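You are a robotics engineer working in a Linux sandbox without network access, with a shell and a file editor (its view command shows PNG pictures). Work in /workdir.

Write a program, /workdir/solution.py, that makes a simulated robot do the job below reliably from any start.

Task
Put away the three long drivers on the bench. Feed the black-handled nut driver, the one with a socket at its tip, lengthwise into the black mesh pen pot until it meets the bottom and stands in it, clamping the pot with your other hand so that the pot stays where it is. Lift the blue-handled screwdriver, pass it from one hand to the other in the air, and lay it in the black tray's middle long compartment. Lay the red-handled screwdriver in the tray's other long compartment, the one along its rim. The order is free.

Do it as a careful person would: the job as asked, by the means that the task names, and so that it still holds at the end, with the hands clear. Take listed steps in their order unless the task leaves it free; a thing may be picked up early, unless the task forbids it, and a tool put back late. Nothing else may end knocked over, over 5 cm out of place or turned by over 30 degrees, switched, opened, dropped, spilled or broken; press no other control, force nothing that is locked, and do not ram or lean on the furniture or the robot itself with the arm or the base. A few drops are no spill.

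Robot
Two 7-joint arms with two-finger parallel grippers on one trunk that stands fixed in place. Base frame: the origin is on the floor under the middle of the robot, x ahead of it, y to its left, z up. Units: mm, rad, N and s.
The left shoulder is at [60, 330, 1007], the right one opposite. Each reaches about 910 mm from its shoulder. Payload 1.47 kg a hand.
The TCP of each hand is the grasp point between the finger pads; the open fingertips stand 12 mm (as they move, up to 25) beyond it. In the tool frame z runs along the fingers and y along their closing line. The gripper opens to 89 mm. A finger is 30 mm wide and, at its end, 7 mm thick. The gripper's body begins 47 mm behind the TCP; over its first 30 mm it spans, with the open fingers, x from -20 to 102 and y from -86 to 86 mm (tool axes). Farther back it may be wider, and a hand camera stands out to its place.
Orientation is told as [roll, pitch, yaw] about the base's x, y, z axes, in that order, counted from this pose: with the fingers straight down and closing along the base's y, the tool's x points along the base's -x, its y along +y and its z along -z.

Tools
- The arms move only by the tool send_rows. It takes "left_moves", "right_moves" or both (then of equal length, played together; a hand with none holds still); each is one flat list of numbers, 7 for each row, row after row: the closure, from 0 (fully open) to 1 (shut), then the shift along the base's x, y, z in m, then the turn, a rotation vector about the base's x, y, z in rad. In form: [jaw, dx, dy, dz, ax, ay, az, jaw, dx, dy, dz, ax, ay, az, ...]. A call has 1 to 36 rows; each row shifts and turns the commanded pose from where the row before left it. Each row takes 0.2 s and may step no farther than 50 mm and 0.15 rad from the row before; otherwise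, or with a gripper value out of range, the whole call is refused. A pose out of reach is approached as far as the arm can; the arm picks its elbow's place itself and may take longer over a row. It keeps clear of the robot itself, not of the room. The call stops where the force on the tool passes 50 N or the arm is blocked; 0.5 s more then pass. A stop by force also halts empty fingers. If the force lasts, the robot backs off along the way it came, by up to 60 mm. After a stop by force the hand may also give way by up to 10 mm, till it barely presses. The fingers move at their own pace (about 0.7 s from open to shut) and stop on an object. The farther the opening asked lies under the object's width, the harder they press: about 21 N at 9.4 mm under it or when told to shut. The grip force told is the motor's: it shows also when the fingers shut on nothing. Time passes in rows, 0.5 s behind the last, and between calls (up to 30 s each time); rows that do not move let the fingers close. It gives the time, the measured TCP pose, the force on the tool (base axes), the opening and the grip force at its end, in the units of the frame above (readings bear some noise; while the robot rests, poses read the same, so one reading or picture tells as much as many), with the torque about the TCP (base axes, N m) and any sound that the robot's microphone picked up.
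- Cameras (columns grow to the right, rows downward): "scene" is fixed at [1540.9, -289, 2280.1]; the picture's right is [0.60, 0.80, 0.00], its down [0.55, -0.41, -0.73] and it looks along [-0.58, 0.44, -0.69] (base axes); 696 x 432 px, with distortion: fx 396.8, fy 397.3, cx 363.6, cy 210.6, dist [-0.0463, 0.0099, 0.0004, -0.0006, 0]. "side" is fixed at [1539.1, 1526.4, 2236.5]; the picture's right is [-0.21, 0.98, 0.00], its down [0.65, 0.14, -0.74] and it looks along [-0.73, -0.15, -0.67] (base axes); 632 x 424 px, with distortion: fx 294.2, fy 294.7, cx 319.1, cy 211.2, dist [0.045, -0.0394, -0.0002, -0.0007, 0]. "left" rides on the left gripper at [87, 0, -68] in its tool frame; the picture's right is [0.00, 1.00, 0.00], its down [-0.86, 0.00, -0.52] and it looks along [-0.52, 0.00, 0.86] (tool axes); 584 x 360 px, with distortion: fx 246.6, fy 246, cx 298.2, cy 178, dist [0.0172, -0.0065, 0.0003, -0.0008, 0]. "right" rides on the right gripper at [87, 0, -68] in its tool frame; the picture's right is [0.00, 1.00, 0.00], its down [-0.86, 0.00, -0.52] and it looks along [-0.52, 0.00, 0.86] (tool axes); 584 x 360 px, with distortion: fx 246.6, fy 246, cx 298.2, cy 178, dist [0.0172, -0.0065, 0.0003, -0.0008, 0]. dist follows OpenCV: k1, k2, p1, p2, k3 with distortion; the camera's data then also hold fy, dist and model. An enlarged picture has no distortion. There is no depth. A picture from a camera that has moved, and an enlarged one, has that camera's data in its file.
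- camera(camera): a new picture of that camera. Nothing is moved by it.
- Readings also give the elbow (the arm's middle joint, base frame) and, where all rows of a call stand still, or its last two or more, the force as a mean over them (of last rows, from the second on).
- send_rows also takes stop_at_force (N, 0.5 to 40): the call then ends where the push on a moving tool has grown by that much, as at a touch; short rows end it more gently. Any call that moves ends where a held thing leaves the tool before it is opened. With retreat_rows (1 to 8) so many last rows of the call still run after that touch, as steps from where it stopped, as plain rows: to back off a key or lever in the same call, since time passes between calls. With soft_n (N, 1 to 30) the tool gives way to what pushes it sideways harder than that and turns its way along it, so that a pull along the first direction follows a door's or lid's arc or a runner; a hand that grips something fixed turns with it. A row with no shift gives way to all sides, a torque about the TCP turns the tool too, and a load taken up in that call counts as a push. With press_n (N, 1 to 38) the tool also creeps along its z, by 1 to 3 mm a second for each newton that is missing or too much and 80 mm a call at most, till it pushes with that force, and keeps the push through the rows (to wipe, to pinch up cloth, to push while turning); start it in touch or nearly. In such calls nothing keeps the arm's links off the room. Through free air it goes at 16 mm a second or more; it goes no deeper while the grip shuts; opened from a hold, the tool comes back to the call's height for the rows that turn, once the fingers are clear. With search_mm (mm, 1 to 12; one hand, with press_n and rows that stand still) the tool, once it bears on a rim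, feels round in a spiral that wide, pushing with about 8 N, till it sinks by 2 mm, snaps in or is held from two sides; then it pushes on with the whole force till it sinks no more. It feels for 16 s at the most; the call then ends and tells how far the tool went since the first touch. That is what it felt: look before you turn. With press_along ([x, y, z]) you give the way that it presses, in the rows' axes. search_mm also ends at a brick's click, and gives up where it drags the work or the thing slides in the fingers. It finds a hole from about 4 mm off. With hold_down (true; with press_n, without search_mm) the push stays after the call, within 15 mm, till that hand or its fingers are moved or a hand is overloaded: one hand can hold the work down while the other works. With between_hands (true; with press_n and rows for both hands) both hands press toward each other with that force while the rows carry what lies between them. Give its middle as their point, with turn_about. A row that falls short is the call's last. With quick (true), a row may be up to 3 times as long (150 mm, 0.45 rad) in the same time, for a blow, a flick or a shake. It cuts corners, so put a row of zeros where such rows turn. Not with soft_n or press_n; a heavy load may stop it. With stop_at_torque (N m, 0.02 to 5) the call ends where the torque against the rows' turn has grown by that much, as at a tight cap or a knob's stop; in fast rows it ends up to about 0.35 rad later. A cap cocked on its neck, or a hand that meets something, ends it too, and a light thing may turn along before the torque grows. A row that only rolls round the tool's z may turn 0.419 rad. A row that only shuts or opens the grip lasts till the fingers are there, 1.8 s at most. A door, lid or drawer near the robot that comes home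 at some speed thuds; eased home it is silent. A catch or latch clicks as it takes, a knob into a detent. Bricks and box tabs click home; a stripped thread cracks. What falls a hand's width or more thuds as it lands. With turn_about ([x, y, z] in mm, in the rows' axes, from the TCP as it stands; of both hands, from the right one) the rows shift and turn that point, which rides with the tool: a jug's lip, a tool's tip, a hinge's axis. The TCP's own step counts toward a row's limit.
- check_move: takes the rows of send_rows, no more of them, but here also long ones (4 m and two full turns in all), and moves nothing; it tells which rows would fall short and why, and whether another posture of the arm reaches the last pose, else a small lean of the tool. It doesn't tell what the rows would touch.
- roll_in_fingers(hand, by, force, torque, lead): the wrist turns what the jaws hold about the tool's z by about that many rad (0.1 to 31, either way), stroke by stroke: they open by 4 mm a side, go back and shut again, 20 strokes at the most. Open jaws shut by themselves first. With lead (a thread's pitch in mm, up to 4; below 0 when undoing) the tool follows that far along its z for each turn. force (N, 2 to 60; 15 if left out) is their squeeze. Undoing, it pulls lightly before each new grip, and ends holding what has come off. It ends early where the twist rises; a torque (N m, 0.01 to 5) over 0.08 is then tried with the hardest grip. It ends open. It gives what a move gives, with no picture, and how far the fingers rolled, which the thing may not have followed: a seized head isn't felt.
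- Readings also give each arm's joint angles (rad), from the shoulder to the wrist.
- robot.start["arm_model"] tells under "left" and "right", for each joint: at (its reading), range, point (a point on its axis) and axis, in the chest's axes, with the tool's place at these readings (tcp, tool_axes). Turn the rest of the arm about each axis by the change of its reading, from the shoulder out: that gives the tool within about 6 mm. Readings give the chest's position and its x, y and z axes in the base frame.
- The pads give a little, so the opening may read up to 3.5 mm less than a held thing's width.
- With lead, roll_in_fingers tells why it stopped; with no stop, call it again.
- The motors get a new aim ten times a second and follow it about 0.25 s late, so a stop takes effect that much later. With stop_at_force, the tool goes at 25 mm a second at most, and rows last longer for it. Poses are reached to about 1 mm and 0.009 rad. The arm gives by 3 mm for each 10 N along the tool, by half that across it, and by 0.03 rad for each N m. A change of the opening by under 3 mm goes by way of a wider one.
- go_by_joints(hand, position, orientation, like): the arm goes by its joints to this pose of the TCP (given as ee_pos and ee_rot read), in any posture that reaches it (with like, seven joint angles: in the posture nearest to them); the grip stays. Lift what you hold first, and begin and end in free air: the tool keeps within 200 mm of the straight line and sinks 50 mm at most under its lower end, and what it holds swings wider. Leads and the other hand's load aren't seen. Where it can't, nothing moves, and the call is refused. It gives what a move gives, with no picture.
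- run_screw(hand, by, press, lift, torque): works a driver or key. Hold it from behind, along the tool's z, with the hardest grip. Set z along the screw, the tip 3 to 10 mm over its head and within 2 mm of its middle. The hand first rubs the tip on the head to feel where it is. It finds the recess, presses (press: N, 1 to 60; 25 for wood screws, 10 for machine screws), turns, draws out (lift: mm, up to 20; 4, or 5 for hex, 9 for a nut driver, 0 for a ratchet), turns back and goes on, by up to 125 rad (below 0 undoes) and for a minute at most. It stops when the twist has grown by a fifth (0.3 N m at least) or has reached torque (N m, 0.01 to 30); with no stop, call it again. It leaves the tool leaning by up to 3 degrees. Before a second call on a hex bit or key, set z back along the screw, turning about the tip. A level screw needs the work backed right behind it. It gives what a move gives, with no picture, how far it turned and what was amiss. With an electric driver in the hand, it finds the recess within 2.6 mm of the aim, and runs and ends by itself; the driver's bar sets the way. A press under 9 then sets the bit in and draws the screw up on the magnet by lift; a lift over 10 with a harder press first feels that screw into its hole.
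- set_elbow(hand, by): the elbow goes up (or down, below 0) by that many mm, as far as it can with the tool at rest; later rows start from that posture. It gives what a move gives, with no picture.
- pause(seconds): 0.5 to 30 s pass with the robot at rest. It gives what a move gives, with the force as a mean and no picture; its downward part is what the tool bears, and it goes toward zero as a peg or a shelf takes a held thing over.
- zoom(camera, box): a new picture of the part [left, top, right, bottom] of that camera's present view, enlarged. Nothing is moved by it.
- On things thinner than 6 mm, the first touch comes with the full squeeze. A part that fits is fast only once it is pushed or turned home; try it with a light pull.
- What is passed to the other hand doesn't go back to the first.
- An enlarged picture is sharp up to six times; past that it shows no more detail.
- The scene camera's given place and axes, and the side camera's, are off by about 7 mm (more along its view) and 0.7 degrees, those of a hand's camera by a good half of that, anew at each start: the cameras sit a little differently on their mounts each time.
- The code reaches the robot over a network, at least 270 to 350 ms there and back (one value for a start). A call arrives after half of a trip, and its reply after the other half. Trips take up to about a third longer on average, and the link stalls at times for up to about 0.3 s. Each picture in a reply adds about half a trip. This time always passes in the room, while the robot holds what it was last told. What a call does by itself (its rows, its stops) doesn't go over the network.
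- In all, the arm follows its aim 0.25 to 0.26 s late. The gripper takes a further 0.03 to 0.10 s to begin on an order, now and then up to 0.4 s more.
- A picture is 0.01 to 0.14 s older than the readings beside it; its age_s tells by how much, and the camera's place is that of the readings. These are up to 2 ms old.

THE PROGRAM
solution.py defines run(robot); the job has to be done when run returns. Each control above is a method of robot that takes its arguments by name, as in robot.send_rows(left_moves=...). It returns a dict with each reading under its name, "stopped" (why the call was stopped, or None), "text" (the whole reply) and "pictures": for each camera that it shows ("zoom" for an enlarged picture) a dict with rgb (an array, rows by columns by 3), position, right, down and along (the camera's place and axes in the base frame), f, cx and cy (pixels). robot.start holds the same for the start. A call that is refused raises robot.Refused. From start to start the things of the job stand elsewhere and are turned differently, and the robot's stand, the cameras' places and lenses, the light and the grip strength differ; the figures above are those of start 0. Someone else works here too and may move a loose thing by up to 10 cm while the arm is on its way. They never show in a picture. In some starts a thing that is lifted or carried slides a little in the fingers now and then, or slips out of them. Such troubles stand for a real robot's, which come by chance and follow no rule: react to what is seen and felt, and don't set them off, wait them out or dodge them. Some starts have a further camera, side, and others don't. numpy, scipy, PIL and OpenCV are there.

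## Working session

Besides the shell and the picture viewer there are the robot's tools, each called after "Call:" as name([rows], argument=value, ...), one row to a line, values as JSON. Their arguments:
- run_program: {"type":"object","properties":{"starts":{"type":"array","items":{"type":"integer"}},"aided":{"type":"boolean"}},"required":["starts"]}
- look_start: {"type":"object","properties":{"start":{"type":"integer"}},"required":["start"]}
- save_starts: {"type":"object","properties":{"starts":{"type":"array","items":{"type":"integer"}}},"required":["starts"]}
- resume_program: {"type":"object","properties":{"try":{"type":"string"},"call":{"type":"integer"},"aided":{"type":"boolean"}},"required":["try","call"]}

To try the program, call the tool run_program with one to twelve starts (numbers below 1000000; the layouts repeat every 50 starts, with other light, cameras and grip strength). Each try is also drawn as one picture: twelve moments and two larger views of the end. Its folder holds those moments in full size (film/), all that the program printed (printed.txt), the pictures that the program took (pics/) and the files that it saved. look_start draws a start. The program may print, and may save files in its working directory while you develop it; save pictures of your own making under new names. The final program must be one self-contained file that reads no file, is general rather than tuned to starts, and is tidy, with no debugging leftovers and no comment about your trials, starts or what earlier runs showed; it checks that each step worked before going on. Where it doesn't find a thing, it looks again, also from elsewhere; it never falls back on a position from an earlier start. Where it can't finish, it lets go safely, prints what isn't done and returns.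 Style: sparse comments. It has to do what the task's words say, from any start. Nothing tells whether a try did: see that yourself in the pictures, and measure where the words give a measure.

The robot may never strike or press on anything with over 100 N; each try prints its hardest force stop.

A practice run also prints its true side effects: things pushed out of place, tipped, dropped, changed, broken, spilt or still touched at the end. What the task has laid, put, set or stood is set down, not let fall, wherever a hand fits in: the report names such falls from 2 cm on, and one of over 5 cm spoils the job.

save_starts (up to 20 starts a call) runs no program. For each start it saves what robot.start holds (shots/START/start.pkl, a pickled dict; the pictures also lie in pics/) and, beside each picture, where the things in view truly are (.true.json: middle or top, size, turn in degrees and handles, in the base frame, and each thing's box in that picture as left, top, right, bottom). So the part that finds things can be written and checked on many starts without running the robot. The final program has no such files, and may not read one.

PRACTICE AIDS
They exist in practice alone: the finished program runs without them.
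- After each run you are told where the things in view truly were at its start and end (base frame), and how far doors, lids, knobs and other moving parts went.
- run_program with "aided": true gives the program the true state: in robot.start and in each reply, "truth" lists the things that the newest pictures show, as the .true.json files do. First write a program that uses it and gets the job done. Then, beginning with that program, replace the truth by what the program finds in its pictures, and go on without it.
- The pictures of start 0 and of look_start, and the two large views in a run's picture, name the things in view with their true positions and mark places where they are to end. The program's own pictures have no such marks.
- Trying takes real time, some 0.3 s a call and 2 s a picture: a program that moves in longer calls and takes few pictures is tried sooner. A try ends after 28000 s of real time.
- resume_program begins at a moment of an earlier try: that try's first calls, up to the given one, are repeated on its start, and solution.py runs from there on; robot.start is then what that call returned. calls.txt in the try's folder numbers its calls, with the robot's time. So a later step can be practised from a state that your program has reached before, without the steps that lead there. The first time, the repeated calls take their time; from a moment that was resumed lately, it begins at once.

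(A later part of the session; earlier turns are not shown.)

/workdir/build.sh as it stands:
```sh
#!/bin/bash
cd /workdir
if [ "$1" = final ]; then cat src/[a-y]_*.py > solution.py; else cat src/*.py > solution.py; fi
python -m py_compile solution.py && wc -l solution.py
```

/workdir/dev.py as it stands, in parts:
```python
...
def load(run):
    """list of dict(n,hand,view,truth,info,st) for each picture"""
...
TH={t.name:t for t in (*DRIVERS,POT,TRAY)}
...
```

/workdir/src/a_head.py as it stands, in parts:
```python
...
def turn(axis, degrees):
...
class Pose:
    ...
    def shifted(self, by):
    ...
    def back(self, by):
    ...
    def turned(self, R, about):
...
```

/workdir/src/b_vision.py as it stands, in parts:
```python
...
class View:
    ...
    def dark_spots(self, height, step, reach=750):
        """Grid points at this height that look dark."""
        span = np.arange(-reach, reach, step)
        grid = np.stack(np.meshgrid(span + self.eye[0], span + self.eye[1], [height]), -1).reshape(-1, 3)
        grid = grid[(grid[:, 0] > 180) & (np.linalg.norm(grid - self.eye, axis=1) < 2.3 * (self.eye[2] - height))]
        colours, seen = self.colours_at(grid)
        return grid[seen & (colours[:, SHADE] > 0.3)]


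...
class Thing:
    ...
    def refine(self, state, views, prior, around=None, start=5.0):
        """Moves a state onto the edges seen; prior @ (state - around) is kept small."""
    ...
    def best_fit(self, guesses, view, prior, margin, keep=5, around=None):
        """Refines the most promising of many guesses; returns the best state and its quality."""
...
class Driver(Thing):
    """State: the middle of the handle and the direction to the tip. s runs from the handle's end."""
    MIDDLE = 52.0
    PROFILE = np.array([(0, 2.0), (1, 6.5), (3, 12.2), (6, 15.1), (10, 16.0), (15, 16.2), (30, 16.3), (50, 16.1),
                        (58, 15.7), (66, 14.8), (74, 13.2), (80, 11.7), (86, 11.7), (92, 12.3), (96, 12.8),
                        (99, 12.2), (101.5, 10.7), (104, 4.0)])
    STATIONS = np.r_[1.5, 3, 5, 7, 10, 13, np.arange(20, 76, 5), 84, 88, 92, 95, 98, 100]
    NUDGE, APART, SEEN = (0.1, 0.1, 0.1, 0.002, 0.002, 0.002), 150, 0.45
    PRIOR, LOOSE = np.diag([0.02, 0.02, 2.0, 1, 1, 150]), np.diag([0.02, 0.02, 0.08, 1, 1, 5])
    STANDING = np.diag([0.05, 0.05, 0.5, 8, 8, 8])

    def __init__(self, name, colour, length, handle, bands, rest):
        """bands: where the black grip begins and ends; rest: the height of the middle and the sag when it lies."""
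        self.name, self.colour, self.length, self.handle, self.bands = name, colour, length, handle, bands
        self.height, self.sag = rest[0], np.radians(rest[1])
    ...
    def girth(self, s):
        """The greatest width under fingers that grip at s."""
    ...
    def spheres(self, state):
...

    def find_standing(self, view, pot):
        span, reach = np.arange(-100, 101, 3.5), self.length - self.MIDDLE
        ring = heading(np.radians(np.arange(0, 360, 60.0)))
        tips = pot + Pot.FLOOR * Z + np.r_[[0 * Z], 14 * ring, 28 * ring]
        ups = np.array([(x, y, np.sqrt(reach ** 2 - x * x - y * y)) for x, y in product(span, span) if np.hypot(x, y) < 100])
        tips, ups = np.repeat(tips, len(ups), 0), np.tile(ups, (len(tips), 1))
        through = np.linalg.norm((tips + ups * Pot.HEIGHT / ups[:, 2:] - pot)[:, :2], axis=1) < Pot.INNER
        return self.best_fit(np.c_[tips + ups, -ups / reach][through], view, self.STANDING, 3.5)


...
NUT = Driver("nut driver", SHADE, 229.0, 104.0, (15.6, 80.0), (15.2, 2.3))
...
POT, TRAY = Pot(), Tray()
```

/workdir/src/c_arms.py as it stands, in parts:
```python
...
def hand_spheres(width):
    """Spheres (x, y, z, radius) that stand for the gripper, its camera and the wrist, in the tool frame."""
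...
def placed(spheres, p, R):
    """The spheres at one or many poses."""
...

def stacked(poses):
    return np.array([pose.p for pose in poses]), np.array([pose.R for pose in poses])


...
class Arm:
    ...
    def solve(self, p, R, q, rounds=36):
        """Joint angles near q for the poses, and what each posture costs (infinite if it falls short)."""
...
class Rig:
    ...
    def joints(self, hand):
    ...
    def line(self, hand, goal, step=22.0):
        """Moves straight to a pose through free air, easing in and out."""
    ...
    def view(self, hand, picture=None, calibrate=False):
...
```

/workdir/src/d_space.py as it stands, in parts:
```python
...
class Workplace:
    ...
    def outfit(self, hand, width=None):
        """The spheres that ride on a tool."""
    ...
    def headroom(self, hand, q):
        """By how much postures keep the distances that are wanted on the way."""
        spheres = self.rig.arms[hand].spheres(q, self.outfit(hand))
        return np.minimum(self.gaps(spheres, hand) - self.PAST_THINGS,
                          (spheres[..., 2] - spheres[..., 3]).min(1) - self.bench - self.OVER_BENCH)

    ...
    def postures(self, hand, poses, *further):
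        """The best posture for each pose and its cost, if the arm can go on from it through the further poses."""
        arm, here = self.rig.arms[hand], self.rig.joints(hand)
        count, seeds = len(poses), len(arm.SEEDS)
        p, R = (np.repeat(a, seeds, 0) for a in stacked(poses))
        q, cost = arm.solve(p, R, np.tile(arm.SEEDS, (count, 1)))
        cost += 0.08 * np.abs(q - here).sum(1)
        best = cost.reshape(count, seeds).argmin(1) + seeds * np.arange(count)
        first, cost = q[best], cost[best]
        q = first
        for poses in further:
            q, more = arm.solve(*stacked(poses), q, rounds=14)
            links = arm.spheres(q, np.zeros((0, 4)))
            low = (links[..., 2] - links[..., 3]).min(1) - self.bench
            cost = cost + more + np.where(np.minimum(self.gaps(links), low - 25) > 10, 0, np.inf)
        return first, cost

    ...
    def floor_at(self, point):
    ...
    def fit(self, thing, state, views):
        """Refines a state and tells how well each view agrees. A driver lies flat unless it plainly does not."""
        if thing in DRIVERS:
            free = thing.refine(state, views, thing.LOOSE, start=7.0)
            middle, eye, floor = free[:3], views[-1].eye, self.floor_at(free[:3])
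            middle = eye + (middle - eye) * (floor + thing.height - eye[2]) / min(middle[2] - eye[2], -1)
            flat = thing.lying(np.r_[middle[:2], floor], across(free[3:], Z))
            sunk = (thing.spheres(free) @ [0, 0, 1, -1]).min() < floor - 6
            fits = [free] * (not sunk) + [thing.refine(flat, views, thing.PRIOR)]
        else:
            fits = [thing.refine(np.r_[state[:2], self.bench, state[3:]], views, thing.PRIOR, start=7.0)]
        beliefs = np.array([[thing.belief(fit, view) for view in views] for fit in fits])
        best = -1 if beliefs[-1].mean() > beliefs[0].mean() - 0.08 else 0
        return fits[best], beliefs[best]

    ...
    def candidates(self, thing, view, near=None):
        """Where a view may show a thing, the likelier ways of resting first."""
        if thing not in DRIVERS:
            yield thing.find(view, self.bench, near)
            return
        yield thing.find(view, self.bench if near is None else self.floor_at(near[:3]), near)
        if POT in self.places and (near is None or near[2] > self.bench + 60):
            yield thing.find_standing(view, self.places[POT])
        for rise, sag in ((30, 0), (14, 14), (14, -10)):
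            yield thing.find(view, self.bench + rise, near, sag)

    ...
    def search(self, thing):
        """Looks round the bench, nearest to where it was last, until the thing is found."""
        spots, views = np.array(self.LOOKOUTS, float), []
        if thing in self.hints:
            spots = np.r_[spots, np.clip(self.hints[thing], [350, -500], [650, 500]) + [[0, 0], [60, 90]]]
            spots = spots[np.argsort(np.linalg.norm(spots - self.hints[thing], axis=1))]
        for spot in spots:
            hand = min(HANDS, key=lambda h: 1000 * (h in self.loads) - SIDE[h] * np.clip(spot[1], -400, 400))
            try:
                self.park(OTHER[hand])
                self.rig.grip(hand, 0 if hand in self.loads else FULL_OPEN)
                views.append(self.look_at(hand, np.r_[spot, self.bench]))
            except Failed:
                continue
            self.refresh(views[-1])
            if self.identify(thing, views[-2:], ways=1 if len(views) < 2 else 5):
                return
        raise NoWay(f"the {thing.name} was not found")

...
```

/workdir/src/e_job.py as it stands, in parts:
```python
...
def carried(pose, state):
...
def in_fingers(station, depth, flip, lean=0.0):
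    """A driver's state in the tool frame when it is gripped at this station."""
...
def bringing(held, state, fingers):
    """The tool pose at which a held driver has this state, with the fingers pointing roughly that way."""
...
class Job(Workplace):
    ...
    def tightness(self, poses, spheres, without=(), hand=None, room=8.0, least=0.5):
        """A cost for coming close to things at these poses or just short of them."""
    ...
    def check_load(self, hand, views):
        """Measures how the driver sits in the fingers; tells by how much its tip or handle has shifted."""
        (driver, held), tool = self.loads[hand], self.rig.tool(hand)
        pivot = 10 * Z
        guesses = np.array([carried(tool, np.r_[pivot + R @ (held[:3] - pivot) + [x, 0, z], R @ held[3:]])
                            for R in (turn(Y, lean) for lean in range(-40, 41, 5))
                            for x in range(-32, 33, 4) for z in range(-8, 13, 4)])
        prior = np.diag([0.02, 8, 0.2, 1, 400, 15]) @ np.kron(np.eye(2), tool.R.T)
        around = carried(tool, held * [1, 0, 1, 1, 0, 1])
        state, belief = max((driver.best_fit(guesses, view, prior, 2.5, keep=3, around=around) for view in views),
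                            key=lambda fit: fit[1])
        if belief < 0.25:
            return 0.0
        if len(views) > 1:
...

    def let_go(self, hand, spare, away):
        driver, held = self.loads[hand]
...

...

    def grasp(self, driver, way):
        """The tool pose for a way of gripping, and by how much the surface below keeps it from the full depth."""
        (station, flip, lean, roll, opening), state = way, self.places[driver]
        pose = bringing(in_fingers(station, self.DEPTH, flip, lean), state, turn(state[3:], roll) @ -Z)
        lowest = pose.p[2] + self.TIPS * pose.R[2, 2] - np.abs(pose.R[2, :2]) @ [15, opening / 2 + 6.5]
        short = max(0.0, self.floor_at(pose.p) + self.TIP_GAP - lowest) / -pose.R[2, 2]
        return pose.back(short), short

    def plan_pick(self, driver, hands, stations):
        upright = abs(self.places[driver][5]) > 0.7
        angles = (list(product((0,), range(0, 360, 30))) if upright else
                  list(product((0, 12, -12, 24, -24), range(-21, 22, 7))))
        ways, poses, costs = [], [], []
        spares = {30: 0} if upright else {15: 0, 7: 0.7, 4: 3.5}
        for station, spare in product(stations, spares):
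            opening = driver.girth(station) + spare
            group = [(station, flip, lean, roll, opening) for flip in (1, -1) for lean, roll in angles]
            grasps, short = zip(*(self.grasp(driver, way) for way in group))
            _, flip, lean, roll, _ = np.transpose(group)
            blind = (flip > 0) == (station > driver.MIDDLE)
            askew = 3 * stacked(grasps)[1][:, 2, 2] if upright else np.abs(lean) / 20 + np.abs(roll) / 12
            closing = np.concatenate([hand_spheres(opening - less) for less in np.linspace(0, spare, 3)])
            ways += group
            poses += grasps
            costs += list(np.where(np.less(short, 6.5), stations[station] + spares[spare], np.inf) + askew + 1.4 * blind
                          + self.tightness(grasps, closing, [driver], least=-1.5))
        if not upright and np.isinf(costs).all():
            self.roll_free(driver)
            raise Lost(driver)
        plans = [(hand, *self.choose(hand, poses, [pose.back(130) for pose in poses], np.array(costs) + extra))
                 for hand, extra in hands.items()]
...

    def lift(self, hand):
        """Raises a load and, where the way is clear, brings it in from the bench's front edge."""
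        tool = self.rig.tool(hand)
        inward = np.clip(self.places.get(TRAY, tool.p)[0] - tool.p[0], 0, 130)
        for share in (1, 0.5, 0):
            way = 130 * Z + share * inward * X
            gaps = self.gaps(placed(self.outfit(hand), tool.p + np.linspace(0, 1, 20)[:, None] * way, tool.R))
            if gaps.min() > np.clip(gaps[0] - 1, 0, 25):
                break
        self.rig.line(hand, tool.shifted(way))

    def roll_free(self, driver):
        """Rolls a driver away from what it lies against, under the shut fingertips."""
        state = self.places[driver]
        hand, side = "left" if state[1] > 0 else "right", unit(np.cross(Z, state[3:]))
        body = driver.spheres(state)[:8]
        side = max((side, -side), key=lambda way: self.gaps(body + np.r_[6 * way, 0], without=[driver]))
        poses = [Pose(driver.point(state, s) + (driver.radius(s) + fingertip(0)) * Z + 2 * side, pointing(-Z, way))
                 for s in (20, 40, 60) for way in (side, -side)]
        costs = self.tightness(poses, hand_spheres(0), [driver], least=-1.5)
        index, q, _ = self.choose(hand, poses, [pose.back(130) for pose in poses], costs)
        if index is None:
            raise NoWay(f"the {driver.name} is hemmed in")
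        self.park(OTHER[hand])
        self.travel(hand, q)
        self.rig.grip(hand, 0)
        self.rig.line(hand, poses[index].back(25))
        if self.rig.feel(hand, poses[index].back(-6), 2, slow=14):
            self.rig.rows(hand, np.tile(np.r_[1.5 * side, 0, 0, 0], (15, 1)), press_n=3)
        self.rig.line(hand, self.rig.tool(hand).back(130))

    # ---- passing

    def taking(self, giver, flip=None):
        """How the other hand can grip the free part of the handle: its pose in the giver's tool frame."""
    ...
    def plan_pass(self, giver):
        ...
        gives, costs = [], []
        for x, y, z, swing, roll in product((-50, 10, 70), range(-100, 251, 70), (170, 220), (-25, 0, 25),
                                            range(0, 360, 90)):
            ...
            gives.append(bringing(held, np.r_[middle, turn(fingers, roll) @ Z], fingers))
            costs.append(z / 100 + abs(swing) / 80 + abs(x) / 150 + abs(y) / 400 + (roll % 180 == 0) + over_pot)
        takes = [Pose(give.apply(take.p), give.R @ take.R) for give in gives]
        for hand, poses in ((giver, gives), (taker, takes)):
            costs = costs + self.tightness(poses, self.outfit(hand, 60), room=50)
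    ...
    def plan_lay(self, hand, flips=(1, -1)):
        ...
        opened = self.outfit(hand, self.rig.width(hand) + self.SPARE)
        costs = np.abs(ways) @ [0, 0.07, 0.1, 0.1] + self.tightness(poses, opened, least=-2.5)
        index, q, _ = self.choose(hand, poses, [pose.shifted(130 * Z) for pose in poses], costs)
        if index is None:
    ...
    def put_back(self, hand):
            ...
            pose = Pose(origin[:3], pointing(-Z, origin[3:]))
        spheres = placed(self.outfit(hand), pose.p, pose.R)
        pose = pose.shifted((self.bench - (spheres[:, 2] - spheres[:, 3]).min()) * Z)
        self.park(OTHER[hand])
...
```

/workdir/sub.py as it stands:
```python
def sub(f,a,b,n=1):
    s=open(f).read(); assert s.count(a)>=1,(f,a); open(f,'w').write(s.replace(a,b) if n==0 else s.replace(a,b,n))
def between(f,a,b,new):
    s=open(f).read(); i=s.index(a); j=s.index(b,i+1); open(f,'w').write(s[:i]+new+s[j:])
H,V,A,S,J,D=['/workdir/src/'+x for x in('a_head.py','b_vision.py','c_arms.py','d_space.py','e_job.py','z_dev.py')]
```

```bash
cd /workdir; cp -r src src_018; cat > e8.py <<'EOF'
from sub import *
# 1. check_load
sub(V,"84, 88, 92, 95, 98, 100]","84, 88, 92, 95, 98, 100, 101.3, 102.2, 103]")
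between(J,"        prior = np.diag([0.02, 8, 0.2, 1, 400, 15])","        if belief < 0.25:",
'''        prior = np.diag([0.02, 1.5, 0.5, 1, 100, 30]) @ np.kron(np.eye(2), tool.R.T)
        around = carried(tool, held * [1, 0, 1, 1, 0, 1])
        fits = [driver.best_fit(guesses, view, prior, 2.5, keep=3, around=around) for view in views]
        state = driver.refine(around, views, prior, around, 4.0)
        belief = max(driver.belief(state, view) for view in views)
        for other, other_belief in fits:
            if other_belief > belief + 0.1:
                state, belief = other, other_belief
''')
# 3. upright
sub(V,"grid[:, 0] > 180","grid[:, 0] > 250")
sub(V,'''    def find_standing(self, view, pot):''','''    def find_upright(self, view, floor):
        spots = view.dark_spots(floor + self.length - self.MIDDLE, 3)
        return self.best_fit(np.c_[spots, np.tile(-Z, (len(spots), 1))], view, self.STANDING, 3.5)

    def find_in_pot(self, view, pot):''')
between(S,"        if POT in self.places and (near is None or near[2]","        for rise, sag in ((30, 0)",
'''        if near is None or near[2] > self.bench + 60:
            if POT in self.places:
                yield thing.find_in_pot(view, self.places[POT])
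            if thing is NUT:
                yield thing.find_upright(view, self.bench)
''')
sub(S,"ways=1 if len(views) < 2 else 5","ways=1 if len(views) < 2 else None")
between(J,"    def grasp(self, driver, way):","        if not upright and np.isinf(costs).all():",
'''    def grasp(self, driver, way):
        """The tool pose for a way of gripping, and by how much the surface below keeps it from the full depth."""
        station, flip, lean, fingers, opening = way
        pose = bringing(in_fingers(station, self.DEPTH, flip, lean), self.places[driver], fingers)
        lowest = pose.p[2] + self.TIPS * pose.R[2, 2] - np.abs(pose.R[2, :2]) @ [15, opening / 2 + 6.5]
        short = max(0.0, self.floor_at(pose.p) + self.TIP_GAP - lowest) / max(-pose.R[2, 2], 0.1)
        return pose.back(short), short

    def plan_pick(self, driver, hands, stations):
        axis = self.places[driver][3:]
        upright = abs(axis[2]) > 0.7
        angles = list(product((1, -1), (0,), range(0, 360, 30)) if upright else
                      product((1, -1), (0, 12, -12, 24, -24), range(-21, 22, 7)))
        flips, leans, rolls = np.transpose(angles)
        ways, poses, costs = [], [], []
        spares = {30: 0} if upright else {15: 0, 7: 0.7, 4: 3.5}
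        for station, spare in product(stations, spares):
            opening = driver.girth(station) + spare
            group = [(station, flip, lean, turn(axis, roll) @ (X if upright else -Z), opening)
                     for flip, lean, roll in angles]
            grasps, short = zip(*(self.grasp(driver, way) for way in group))
            blind = (flips > 0) == (station > driver.MIDDLE)
            askew = 3 * stacked(grasps)[1][:, 2, 2] if upright else np.abs(leans) / 20 + np.abs(rolls) / 12
            closing = np.concatenate([hand_spheres(opening - less) for less in np.linspace(0, spare, 3)])
            fits = np.less(short, 6.5) & (bottom(placed(closing, *stacked(grasps))) > self.bench - 6)
            ways += group
            poses += grasps
            costs += list(np.where(fits, stations[station] + spares[spare], np.inf) + askew + 1.4 * blind
                          + self.tightness(grasps, closing, [driver], least=-1.5))
''')
sub(A,'''def stacked(poses):''','''def bottom(spheres):
    return (spheres[..., 2] - spheres[..., 3]).min(-1)


def stacked(poses):''')
sub(S,'''        return np.minimum(self.gaps(spheres, hand) - self.PAST_THINGS,
                          (spheres[..., 2] - spheres[..., 3]).min(1) - self.bench - self.OVER_BENCH)''',
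'''        return np.minimum(self.gaps(spheres, hand) - self.PAST_THINGS, bottom(spheres) - self.bench - self.OVER_BENCH)''')
sub(S,'''            low = (links[..., 2] - links[..., 3]).min(1) - self.bench
            cost = cost + more + np.where(np.minimum(self.gaps(links), low - 25) > 10, 0, np.inf)''',
'''            cost = cost + more + np.where((self.gaps(links) > 10) & (bottom(links) > self.bench + 35), 0, np.inf)''')
sub(S,"(thing.spheres(free) @ [0, 0, 1, -1]).min() < floor - 6","bottom(thing.spheres(free)) < floor - 6")
sub(J,'''        spheres = placed(self.outfit(hand), pose.p, pose.R)
        pose = pose.shifted((self.bench - (spheres[:, 2] - spheres[:, 3]).min()) * Z)''',
'''        pose = pose.shifted((self.bench - bottom(placed(self.outfit(hand), pose.p, pose.R))) * Z)''')
# 2. lift
between(J,"    def lift(self, hand):","    def roll_free(",
'''    def lift(self, hand):
        top = self.rig.tool(hand).p[2] + 130
        self.rig.line(hand, self.rig.tool(hand).shifted(50 * Z))
        if pose := self.away_from_edge(hand):
            self.rig.line(hand, pose)
        tool = self.rig.tool(hand)
        self.rig.line(hand, tool.shifted((top - tool.p[2]) * Z))

    def away_from_edge(self, hand):
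        """A pose near by from which a dropped load would not roll over the bench's front edge, if it is needed."""
        tool, arm = self.rig.tool(hand), self.rig.arms[hand]
        state = carried(tool, self.loads[hand][1])
        inward = min(self.places.get(TRAY, state)[0] - state[0], 130)
        if inward < 15 or abs(state[5]) > 0.7:
            return None
        yaw = np.degrees(np.arctan2(state[4], state[3]))
        swings = (0, -yaw % 180, -yaw % 180 - 180)
        ways = np.array(list(product(swings, (inward, inward / 2, 0), (0, 60, -60), (0, 70))))
        costs = (np.abs(ways) @ [1 / 150, -1 / 40, 1 / 100, 1 / 70]
                 + 1.5 * np.abs(np.sin(np.radians(yaw + ways[:, 0]))))
        shares = np.linspace(0, 1, 16)
        for swing, *shift in ways[np.argsort(costs)]:
            end = tool.turned(turn(Z, swing), state[:3]).shifted(shift)
            p, R = tool.p + shares[:, None] * (end.p - tool.p), np.array([turn(Z, s * swing) @ tool.R for s in shares])
            gaps = self.gaps(placed(self.outfit(hand), p, R), hand)
            if abs(swing) < 135 and gaps.min() > np.clip(gaps[0] - 1, 0, 12):
                q, strain = self.rig.joints(hand)[None], 0.0
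                for step in (5, 10, 15):
                    q, strain = arm.solve(p[step][None], R[step][None], q, rounds=14)
                if strain[0] < 3:
                    return end if swing or any(shift) else None
        return None

''')
sub(J,"product((-50, 10, 70), range(-100, 251, 70)","product((-20, 30, 70), range(-100, 251, 70)")
sub(J,'''            costs.append(z / 100 + abs(swing) / 80 + abs(x) / 150 + abs(y) / 400 + (roll % 180 == 0) + over_pot)
''','''            costs.append(z / 100 + abs(swing) / 80 + abs(x) / 150 + abs(y) / 400 + (roll % 180 == 0) + over_pot
                         + self.reversal(giver, gives[-1]))
''')
sub(J,'''        costs = np.abs(ways) @ [0, 0.07, 0.1, 0.1] + self.tightness(poses, opened, least=-2.5)
''','''        costs = (np.abs(ways) @ [0, 0.07, 0.1, 0.1] + [self.reversal(hand, pose) for pose in poses]
                 + self.tightness(poses, opened, least=-2.5))
''')
sub(J,'''    def let_go(self, hand, spare, away):''','''    def reversal(self, hand, pose):
        """A cost for swinging a load round on the way to a pose."""
        axis = self.loads[hand][1][3:]
        return 0.5 - 0.5 * (pose.R @ axis) @ (self.rig.tool(hand).R @ axis)

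    def let_go(self, hand, spare, away):''')
EOF
python e8.py && ./build.sh
cat > t_lift.py <<'EOF'
from dev import *
import os
for f in sorted(sum([glob.glob(f'/workdir/runs/{r}*/log.pkl') for r in sys.argv[1:]],[])):
    L=pickle.load(open(f,'rb')); run=os.path.basename(os.path.dirname(f))
    class R: start=L[0][2]; Refused=KeyError
    j=Job(R); prev=set(); st=L[0][2]
    for n,(name,k,r,info) in enumerate(L):
        if name in('camera','start','pad'): continue
        for h,(d,x) in info['loads'].items():
            if d not in prev and info['where'][-1]=='pick':
                j.places={TH[k]:x for k,x in info['places'].items()}; j.loads={h:(TH[d],x)}
                now=dict(st); t=tool(st,h).shifted(50*Z); now[h+'_ee_pos']=t.p
                now[h+'_joint angles']=j.rig.arms[h].solve(t.p[None],t.R[None],np.array(st[h+'_joint angles'])[None],8)[0][0]
                j.rig.now=now; t0=time.time(); e=j.away_from_edge(h); a=carried(t,x); o=np.array([j.places[TRAY][0],0,750])
                b=carried(e,x) if e else None
                print(run,d[:4],h[0],(a[:3]-o).round().astype(int),a[3:5].round(1),'->',None if e is None else ((b[:3]-o).round().astype(int).tolist(),b[3:5].round(1).tolist()),round(time.time()-t0,1))
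        prev={d for d,x in info['loads'].values()}; st=r
EOF
python t_lift.py 018 015 | grep -v 'None' ; python t_lift.py 018 015 | grep 'None' | awk '{print $1,$2,$3,$4,$5,$6,$7}' | paste - - -
```

```text
1636 solution.py
015_start10 red  r [-61 110  64] [-0.2 -1. ] -> ([0, 110, 64], [-1.0, -0.0]) 0.0
015_start10 blue l [-106  377   64] [ 0.4 -0.9] -> ([0, 377, 64], [1.0, 0.0]) 0.0
015_start11 red  r [-57 -51  65] [-0.  1.] -> ([0, -111, 65], [-1.0, -0.0]) 0.0
015_start12 red  r [-91  64  64] [0. 1.] -> ([0, 64, 64], [-1.0, 0.0]) 0.0
015_start12 red  r [-100   81   64] [0.6 0.8] -> ([0, 81, 64], [1.0, -0.0]) 0.0
015_start2 red  r [-77  50  64] [0. 1.] -> ([-38, 110, 64], [0.0, 1.0]) 0.1
015_start2 blue l [-41 446  64] [-0.3  0.9] -> ([0, 446, 64], [-1.0, 0.0]) 0.0
015_start2 blue l [-16 384  64] [-0.6  0.8] -> ([0, 384, 64], [-1.0, 0.0]) 0.0
015_start4 red  r [-110   50   64] [0.2 1. ] -> ([0, 110, 64], [-1.0, 0.0]) 0.0
015_start5 red  r [-111   66   64] [ 0.3 -1. ] -> ([0, 66, 64], [-1.0, -0.0]) 0.0
015_start5 blue l [-146  145   64] [ 1.  -0.2] -> ([-16, 145, 64], [1.0, 0.0]) 0.0
015_start5 nut  l [-83  79  64] [0.3 0.9] -> ([0, 79, 64], [1.0, 0.0]) 0.0
015_start6 red  r [-80  37  64] [ 0.6 -0.8] -> ([0, 37, 64], [1.0, -0.0]) 0.0
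015_start6 blue l [-49 358  64] [-0.2 -1. ] -> ([0, 358, 64], [-1.0, 0.0]) 0.0
015_start7 red  r [-118   21   63] [0.1 1. ] -> ([0, 81, 63], [-1.0, -0.0]) 0.0
015_start7 blue l [-16 165  64] [ 0. -1.] -> ([0, 165, 64], [-1.0, 0.0]) 0.0
018_start11 red  r [-57 -51  65] [-0.  1.] -> ([0, -111, 65], [-1.0, 0.0]) 0.0
018_start11 blue l [-112  287   66] [-0.  1.] -> ([0, 287, 66], [-1.0, 0.0]) 0.0
018_start13 red  r [-113  -37   63] [-0. -1.] -> ([0, -37, 63], [-1.0, -0.0]) 0.0
018_start13 blue l [-71 260  64] [1.  0.3] -> ([0, 260, 64], [1.0, 0.0]) 0.0
018_start14 red  r [-111   61   63] [ 0.1 -1. ] -> ([0, 61, 63], [-1.0, 0.0]) 0.0
018_start14 blue l [-54 233  64] [0.2 1. ] -> ([0, 233, 64], [1.0, -0.0]) 0.0
018_start15 red  r [-112  218   63] [ 0.1 -1. ] -> ([0, 218, 63], [-1.0, -0.0]) 0.0
018_start16 red  r [-102   12   64] [0.2 1. ] -> ([0, 72, 64], [0.2, 1.0]) 0.0
018_start16 blue l [-75 418  64] [0.9 0.5] -> ([0, 418, 64], [0.9, 0.5]) 0.0
018_start16 nut  l [-59  36  64] [0. 1.] -> ([0, 96, 64], [1.0, 0.0]) 0.0
018_start17 red  r [-107   -9   64] [0.3 0.9] -> ([0, 51, 64], [-1.0, 0.0]) 0.0
018_start18 red  r [-70   0  63] [0. 1.] -> ([0, 0, 63], [-1.0, -0.0]) 0.0
018_start19 red  r [-102  183   65] [ 0.2 -1. ] -> ([0, 183, 65], [-1.0, 0.0]) 0.0
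018_start19 blue l [-61 398  64] [ 1.  -0.1] -> ([0, 398, 64], [1.0, 0.0]) 0.0
018_start20 red  r [-68 146  64] [-0.3 -1. ] -> ([0, 146, 64], [-1.0, -0.0]) 0.0
018_start20 blue l [-51 373  65] [1.  0.1] -> ([0, 373, 65], [1.0, -0.0]) 0.0
018_start20 blue l [-34 329  65] [1.  0.3] -> ([0, 329, 65], [1.0, 0.0]) 0.0
018_start21 red  r [-58  15  65] [0.1 1. ] -> ([0, 15, 65], [-1.0, -0.0]) 0.0
018_start21 blue l [-41 283  65] [-0. -1.] -> ([0, 283, 65], [-1.0, -0.0]) 0.0
018_start22 red  r [-77 229  64] [-0.4 -0.9] -> ([0, 229, 64], [-1.0, -0.0]) 0.0
018_start23 blue l [-31 375  65] [ 0.3 -0.9] -> ([0, 375, 65], [1.0, -0.0]) 0.0
015_start10 nut l [ 65 350 65]	015_start11 red r [ -2 -34 64]	015_start11 red r [ 43 -256 69]
015_start11 blue l [ -3 287 66]	015_start11 blue l [-10 277 66] [-0.	015_start11 nut l [189 157 65] [0.
015_start12 blue l [ 15 411 64]	015_start12 nut l [ 76 108 64]	015_start2 nut l [ 13 261 64]
015_start4 blue l [ -6 382 64]	015_start4 nut l [ 80 157 65]	015_start5 blue l [ -2 166 64]
015_start5 blue l [ 45 166 64]	015_start5 nut l [ 79 159 64]	015_start5 nut l [ 83 152 64]
015_start6 nut l [ 73 154 64]	015_start7 nut l [ 80 236 64]	018_start11 nut l [ 79 157 65]
018_start13 red r [ 36 -59 63]	018_start13 red r [ 50 -270 66]	018_start13 nut l [90 56 64] [0.
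018_start14 nut l [ 80 208 63]	018_start15 blue l [ 44 462 64]	018_start15 nut l [ 79 208 64]
018_start16 nut l [ 77 208 64]	018_start17 blue l [10 61 64] [0.	018_start17 nut l [ 66 251 64]
018_start18 blue l [ 1 137 64]	018_start18 nut l [ 80 107 64]	018_start19 nut l [ 18 158 65]
018_start20 nut l [ 77 108 65]	018_start20 nut l [ 22 -38 226]	018_start21 blue l [ 55 272 65]
018_start21 nut l [ 79 107 65]	018_start22 blue l [ 18 148 65]	018_start22 nut l [ 79 158 65]
018_start23 red r [46 14 65] [-1.	018_start23 nut l [ 79 158 65]	
```

```bash
cd /workdir; cat t_find.py; timeout 560 python t_find.py 0 50 "(FLAT,CROSS,NUT)" 2>&1 | tail -20
```

```text
from dev import *
rows={};bad=[];t0=time.time()
for s in range(int(sys.argv[1]),int(sys.argv[2])):
    st=pickle.load(open(f'shots/{s}/start.pkl','rb')); T=truth(s)
    for h in HANDS:
        p=st['pictures'][h]; cam=HandCamera(p); cam.calibrate(p); v=View(p,cam,grippers(st))
        for th in eval(sys.argv[3]):
            x,q=th.find(v,750)
            e=(x-T[th]) if x is not None else None
            ok=e is not None and np.linalg.norm(e[:2])<15 and np.abs(e[3:]).max(initial=0)<.2
            if ok and isinstance(th,Driver): e=np.r_[e[:3]@T[th][3:],e[:3]@np.cross(Z,T[th][3:]),e[2],np.degrees(np.cross(T[th][3:],x[3:])[2]),np.degrees(x[5])]
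            rows.setdefault((th.name,h),[]).append((ok,q,e))
            if (not ok and q>.45) or (q<.55 and h==('right' if th is TRAY else 'left')):
                print(s,h,th.name,'ok' if ok else 'WRONG',round(q,2),x,T[th][:2]); bad.append((draw(v,[(th,x)]),f'{s} {h} {th.name} {q:.2f}'))
for k,r in rows.items():
    E=np.array([e for ok,q,e in r if ok and q>.5]); Q=np.array([q for ok,q,e in r if ok])
    if len(E): print(k,len(E),'/',len(r),'mean',E.mean(0),'sd',E.std(0),'q',np.percentile(Q,[0,10,50]),'wrongq',round(max([q for ok,q,e in r if not ok],default=0),2))
print(time.time()-t0)
if bad: mont([b[0] for b in bad[:12]],'v/a.png',3,labels=[b[1] for b in bad])
41 left blue screwdriver WRONG 0.26 [ 877.97 -649.76  765.08   -0.41   -0.91   -0.05] [348.87 372.04]
('blue screwdriver', 'left') 49 / 50 mean [ 0.2   0.16  0.09 -0.29 -2.71] sd [1.04 1.17 0.03 0.31 0.03] q [0.83 0.87 0.94] wrongq 0.26
('red screwdriver', 'left') 50 / 50 mean [-0.56 -0.09 -0.82 -0.34 -3.28] sd [0.97 0.97 0.04 0.35 0.02] q [0.84 0.89 0.95] wrongq 0
('nut driver', 'left') 50 / 50 mean [ 0.48  0.51  0.27 -0.18 -2.29] sd [1.01 1.58 0.02 0.27 0.02] q [0.78 0.84 0.96] wrongq 0
('blue screwdriver', 'right') 22 / 50 mean [ 0.03 -0.28  0.09 -0.21 -2.72] sd [1.4  1.25 0.02 0.68 0.03] q [0.15 0.68 0.9 ] wrongq 0.28
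('red screwdriver', 'right') 50 / 50 mean [-0.68 -0.02 -0.8  -0.34 -3.29] sd [1.02 1.14 0.04 0.44 0.03] q [0.67 0.83 0.9 ] wrongq 0
('nut driver', 'right') 49 / 50 mean [-0.45  0.28  0.23 -0.35 -2.28] sd [2.2  1.31 0.02 0.35 0.02] q [0.6  0.73 1.  ] wrongq 0.38
229.49415922164917
```

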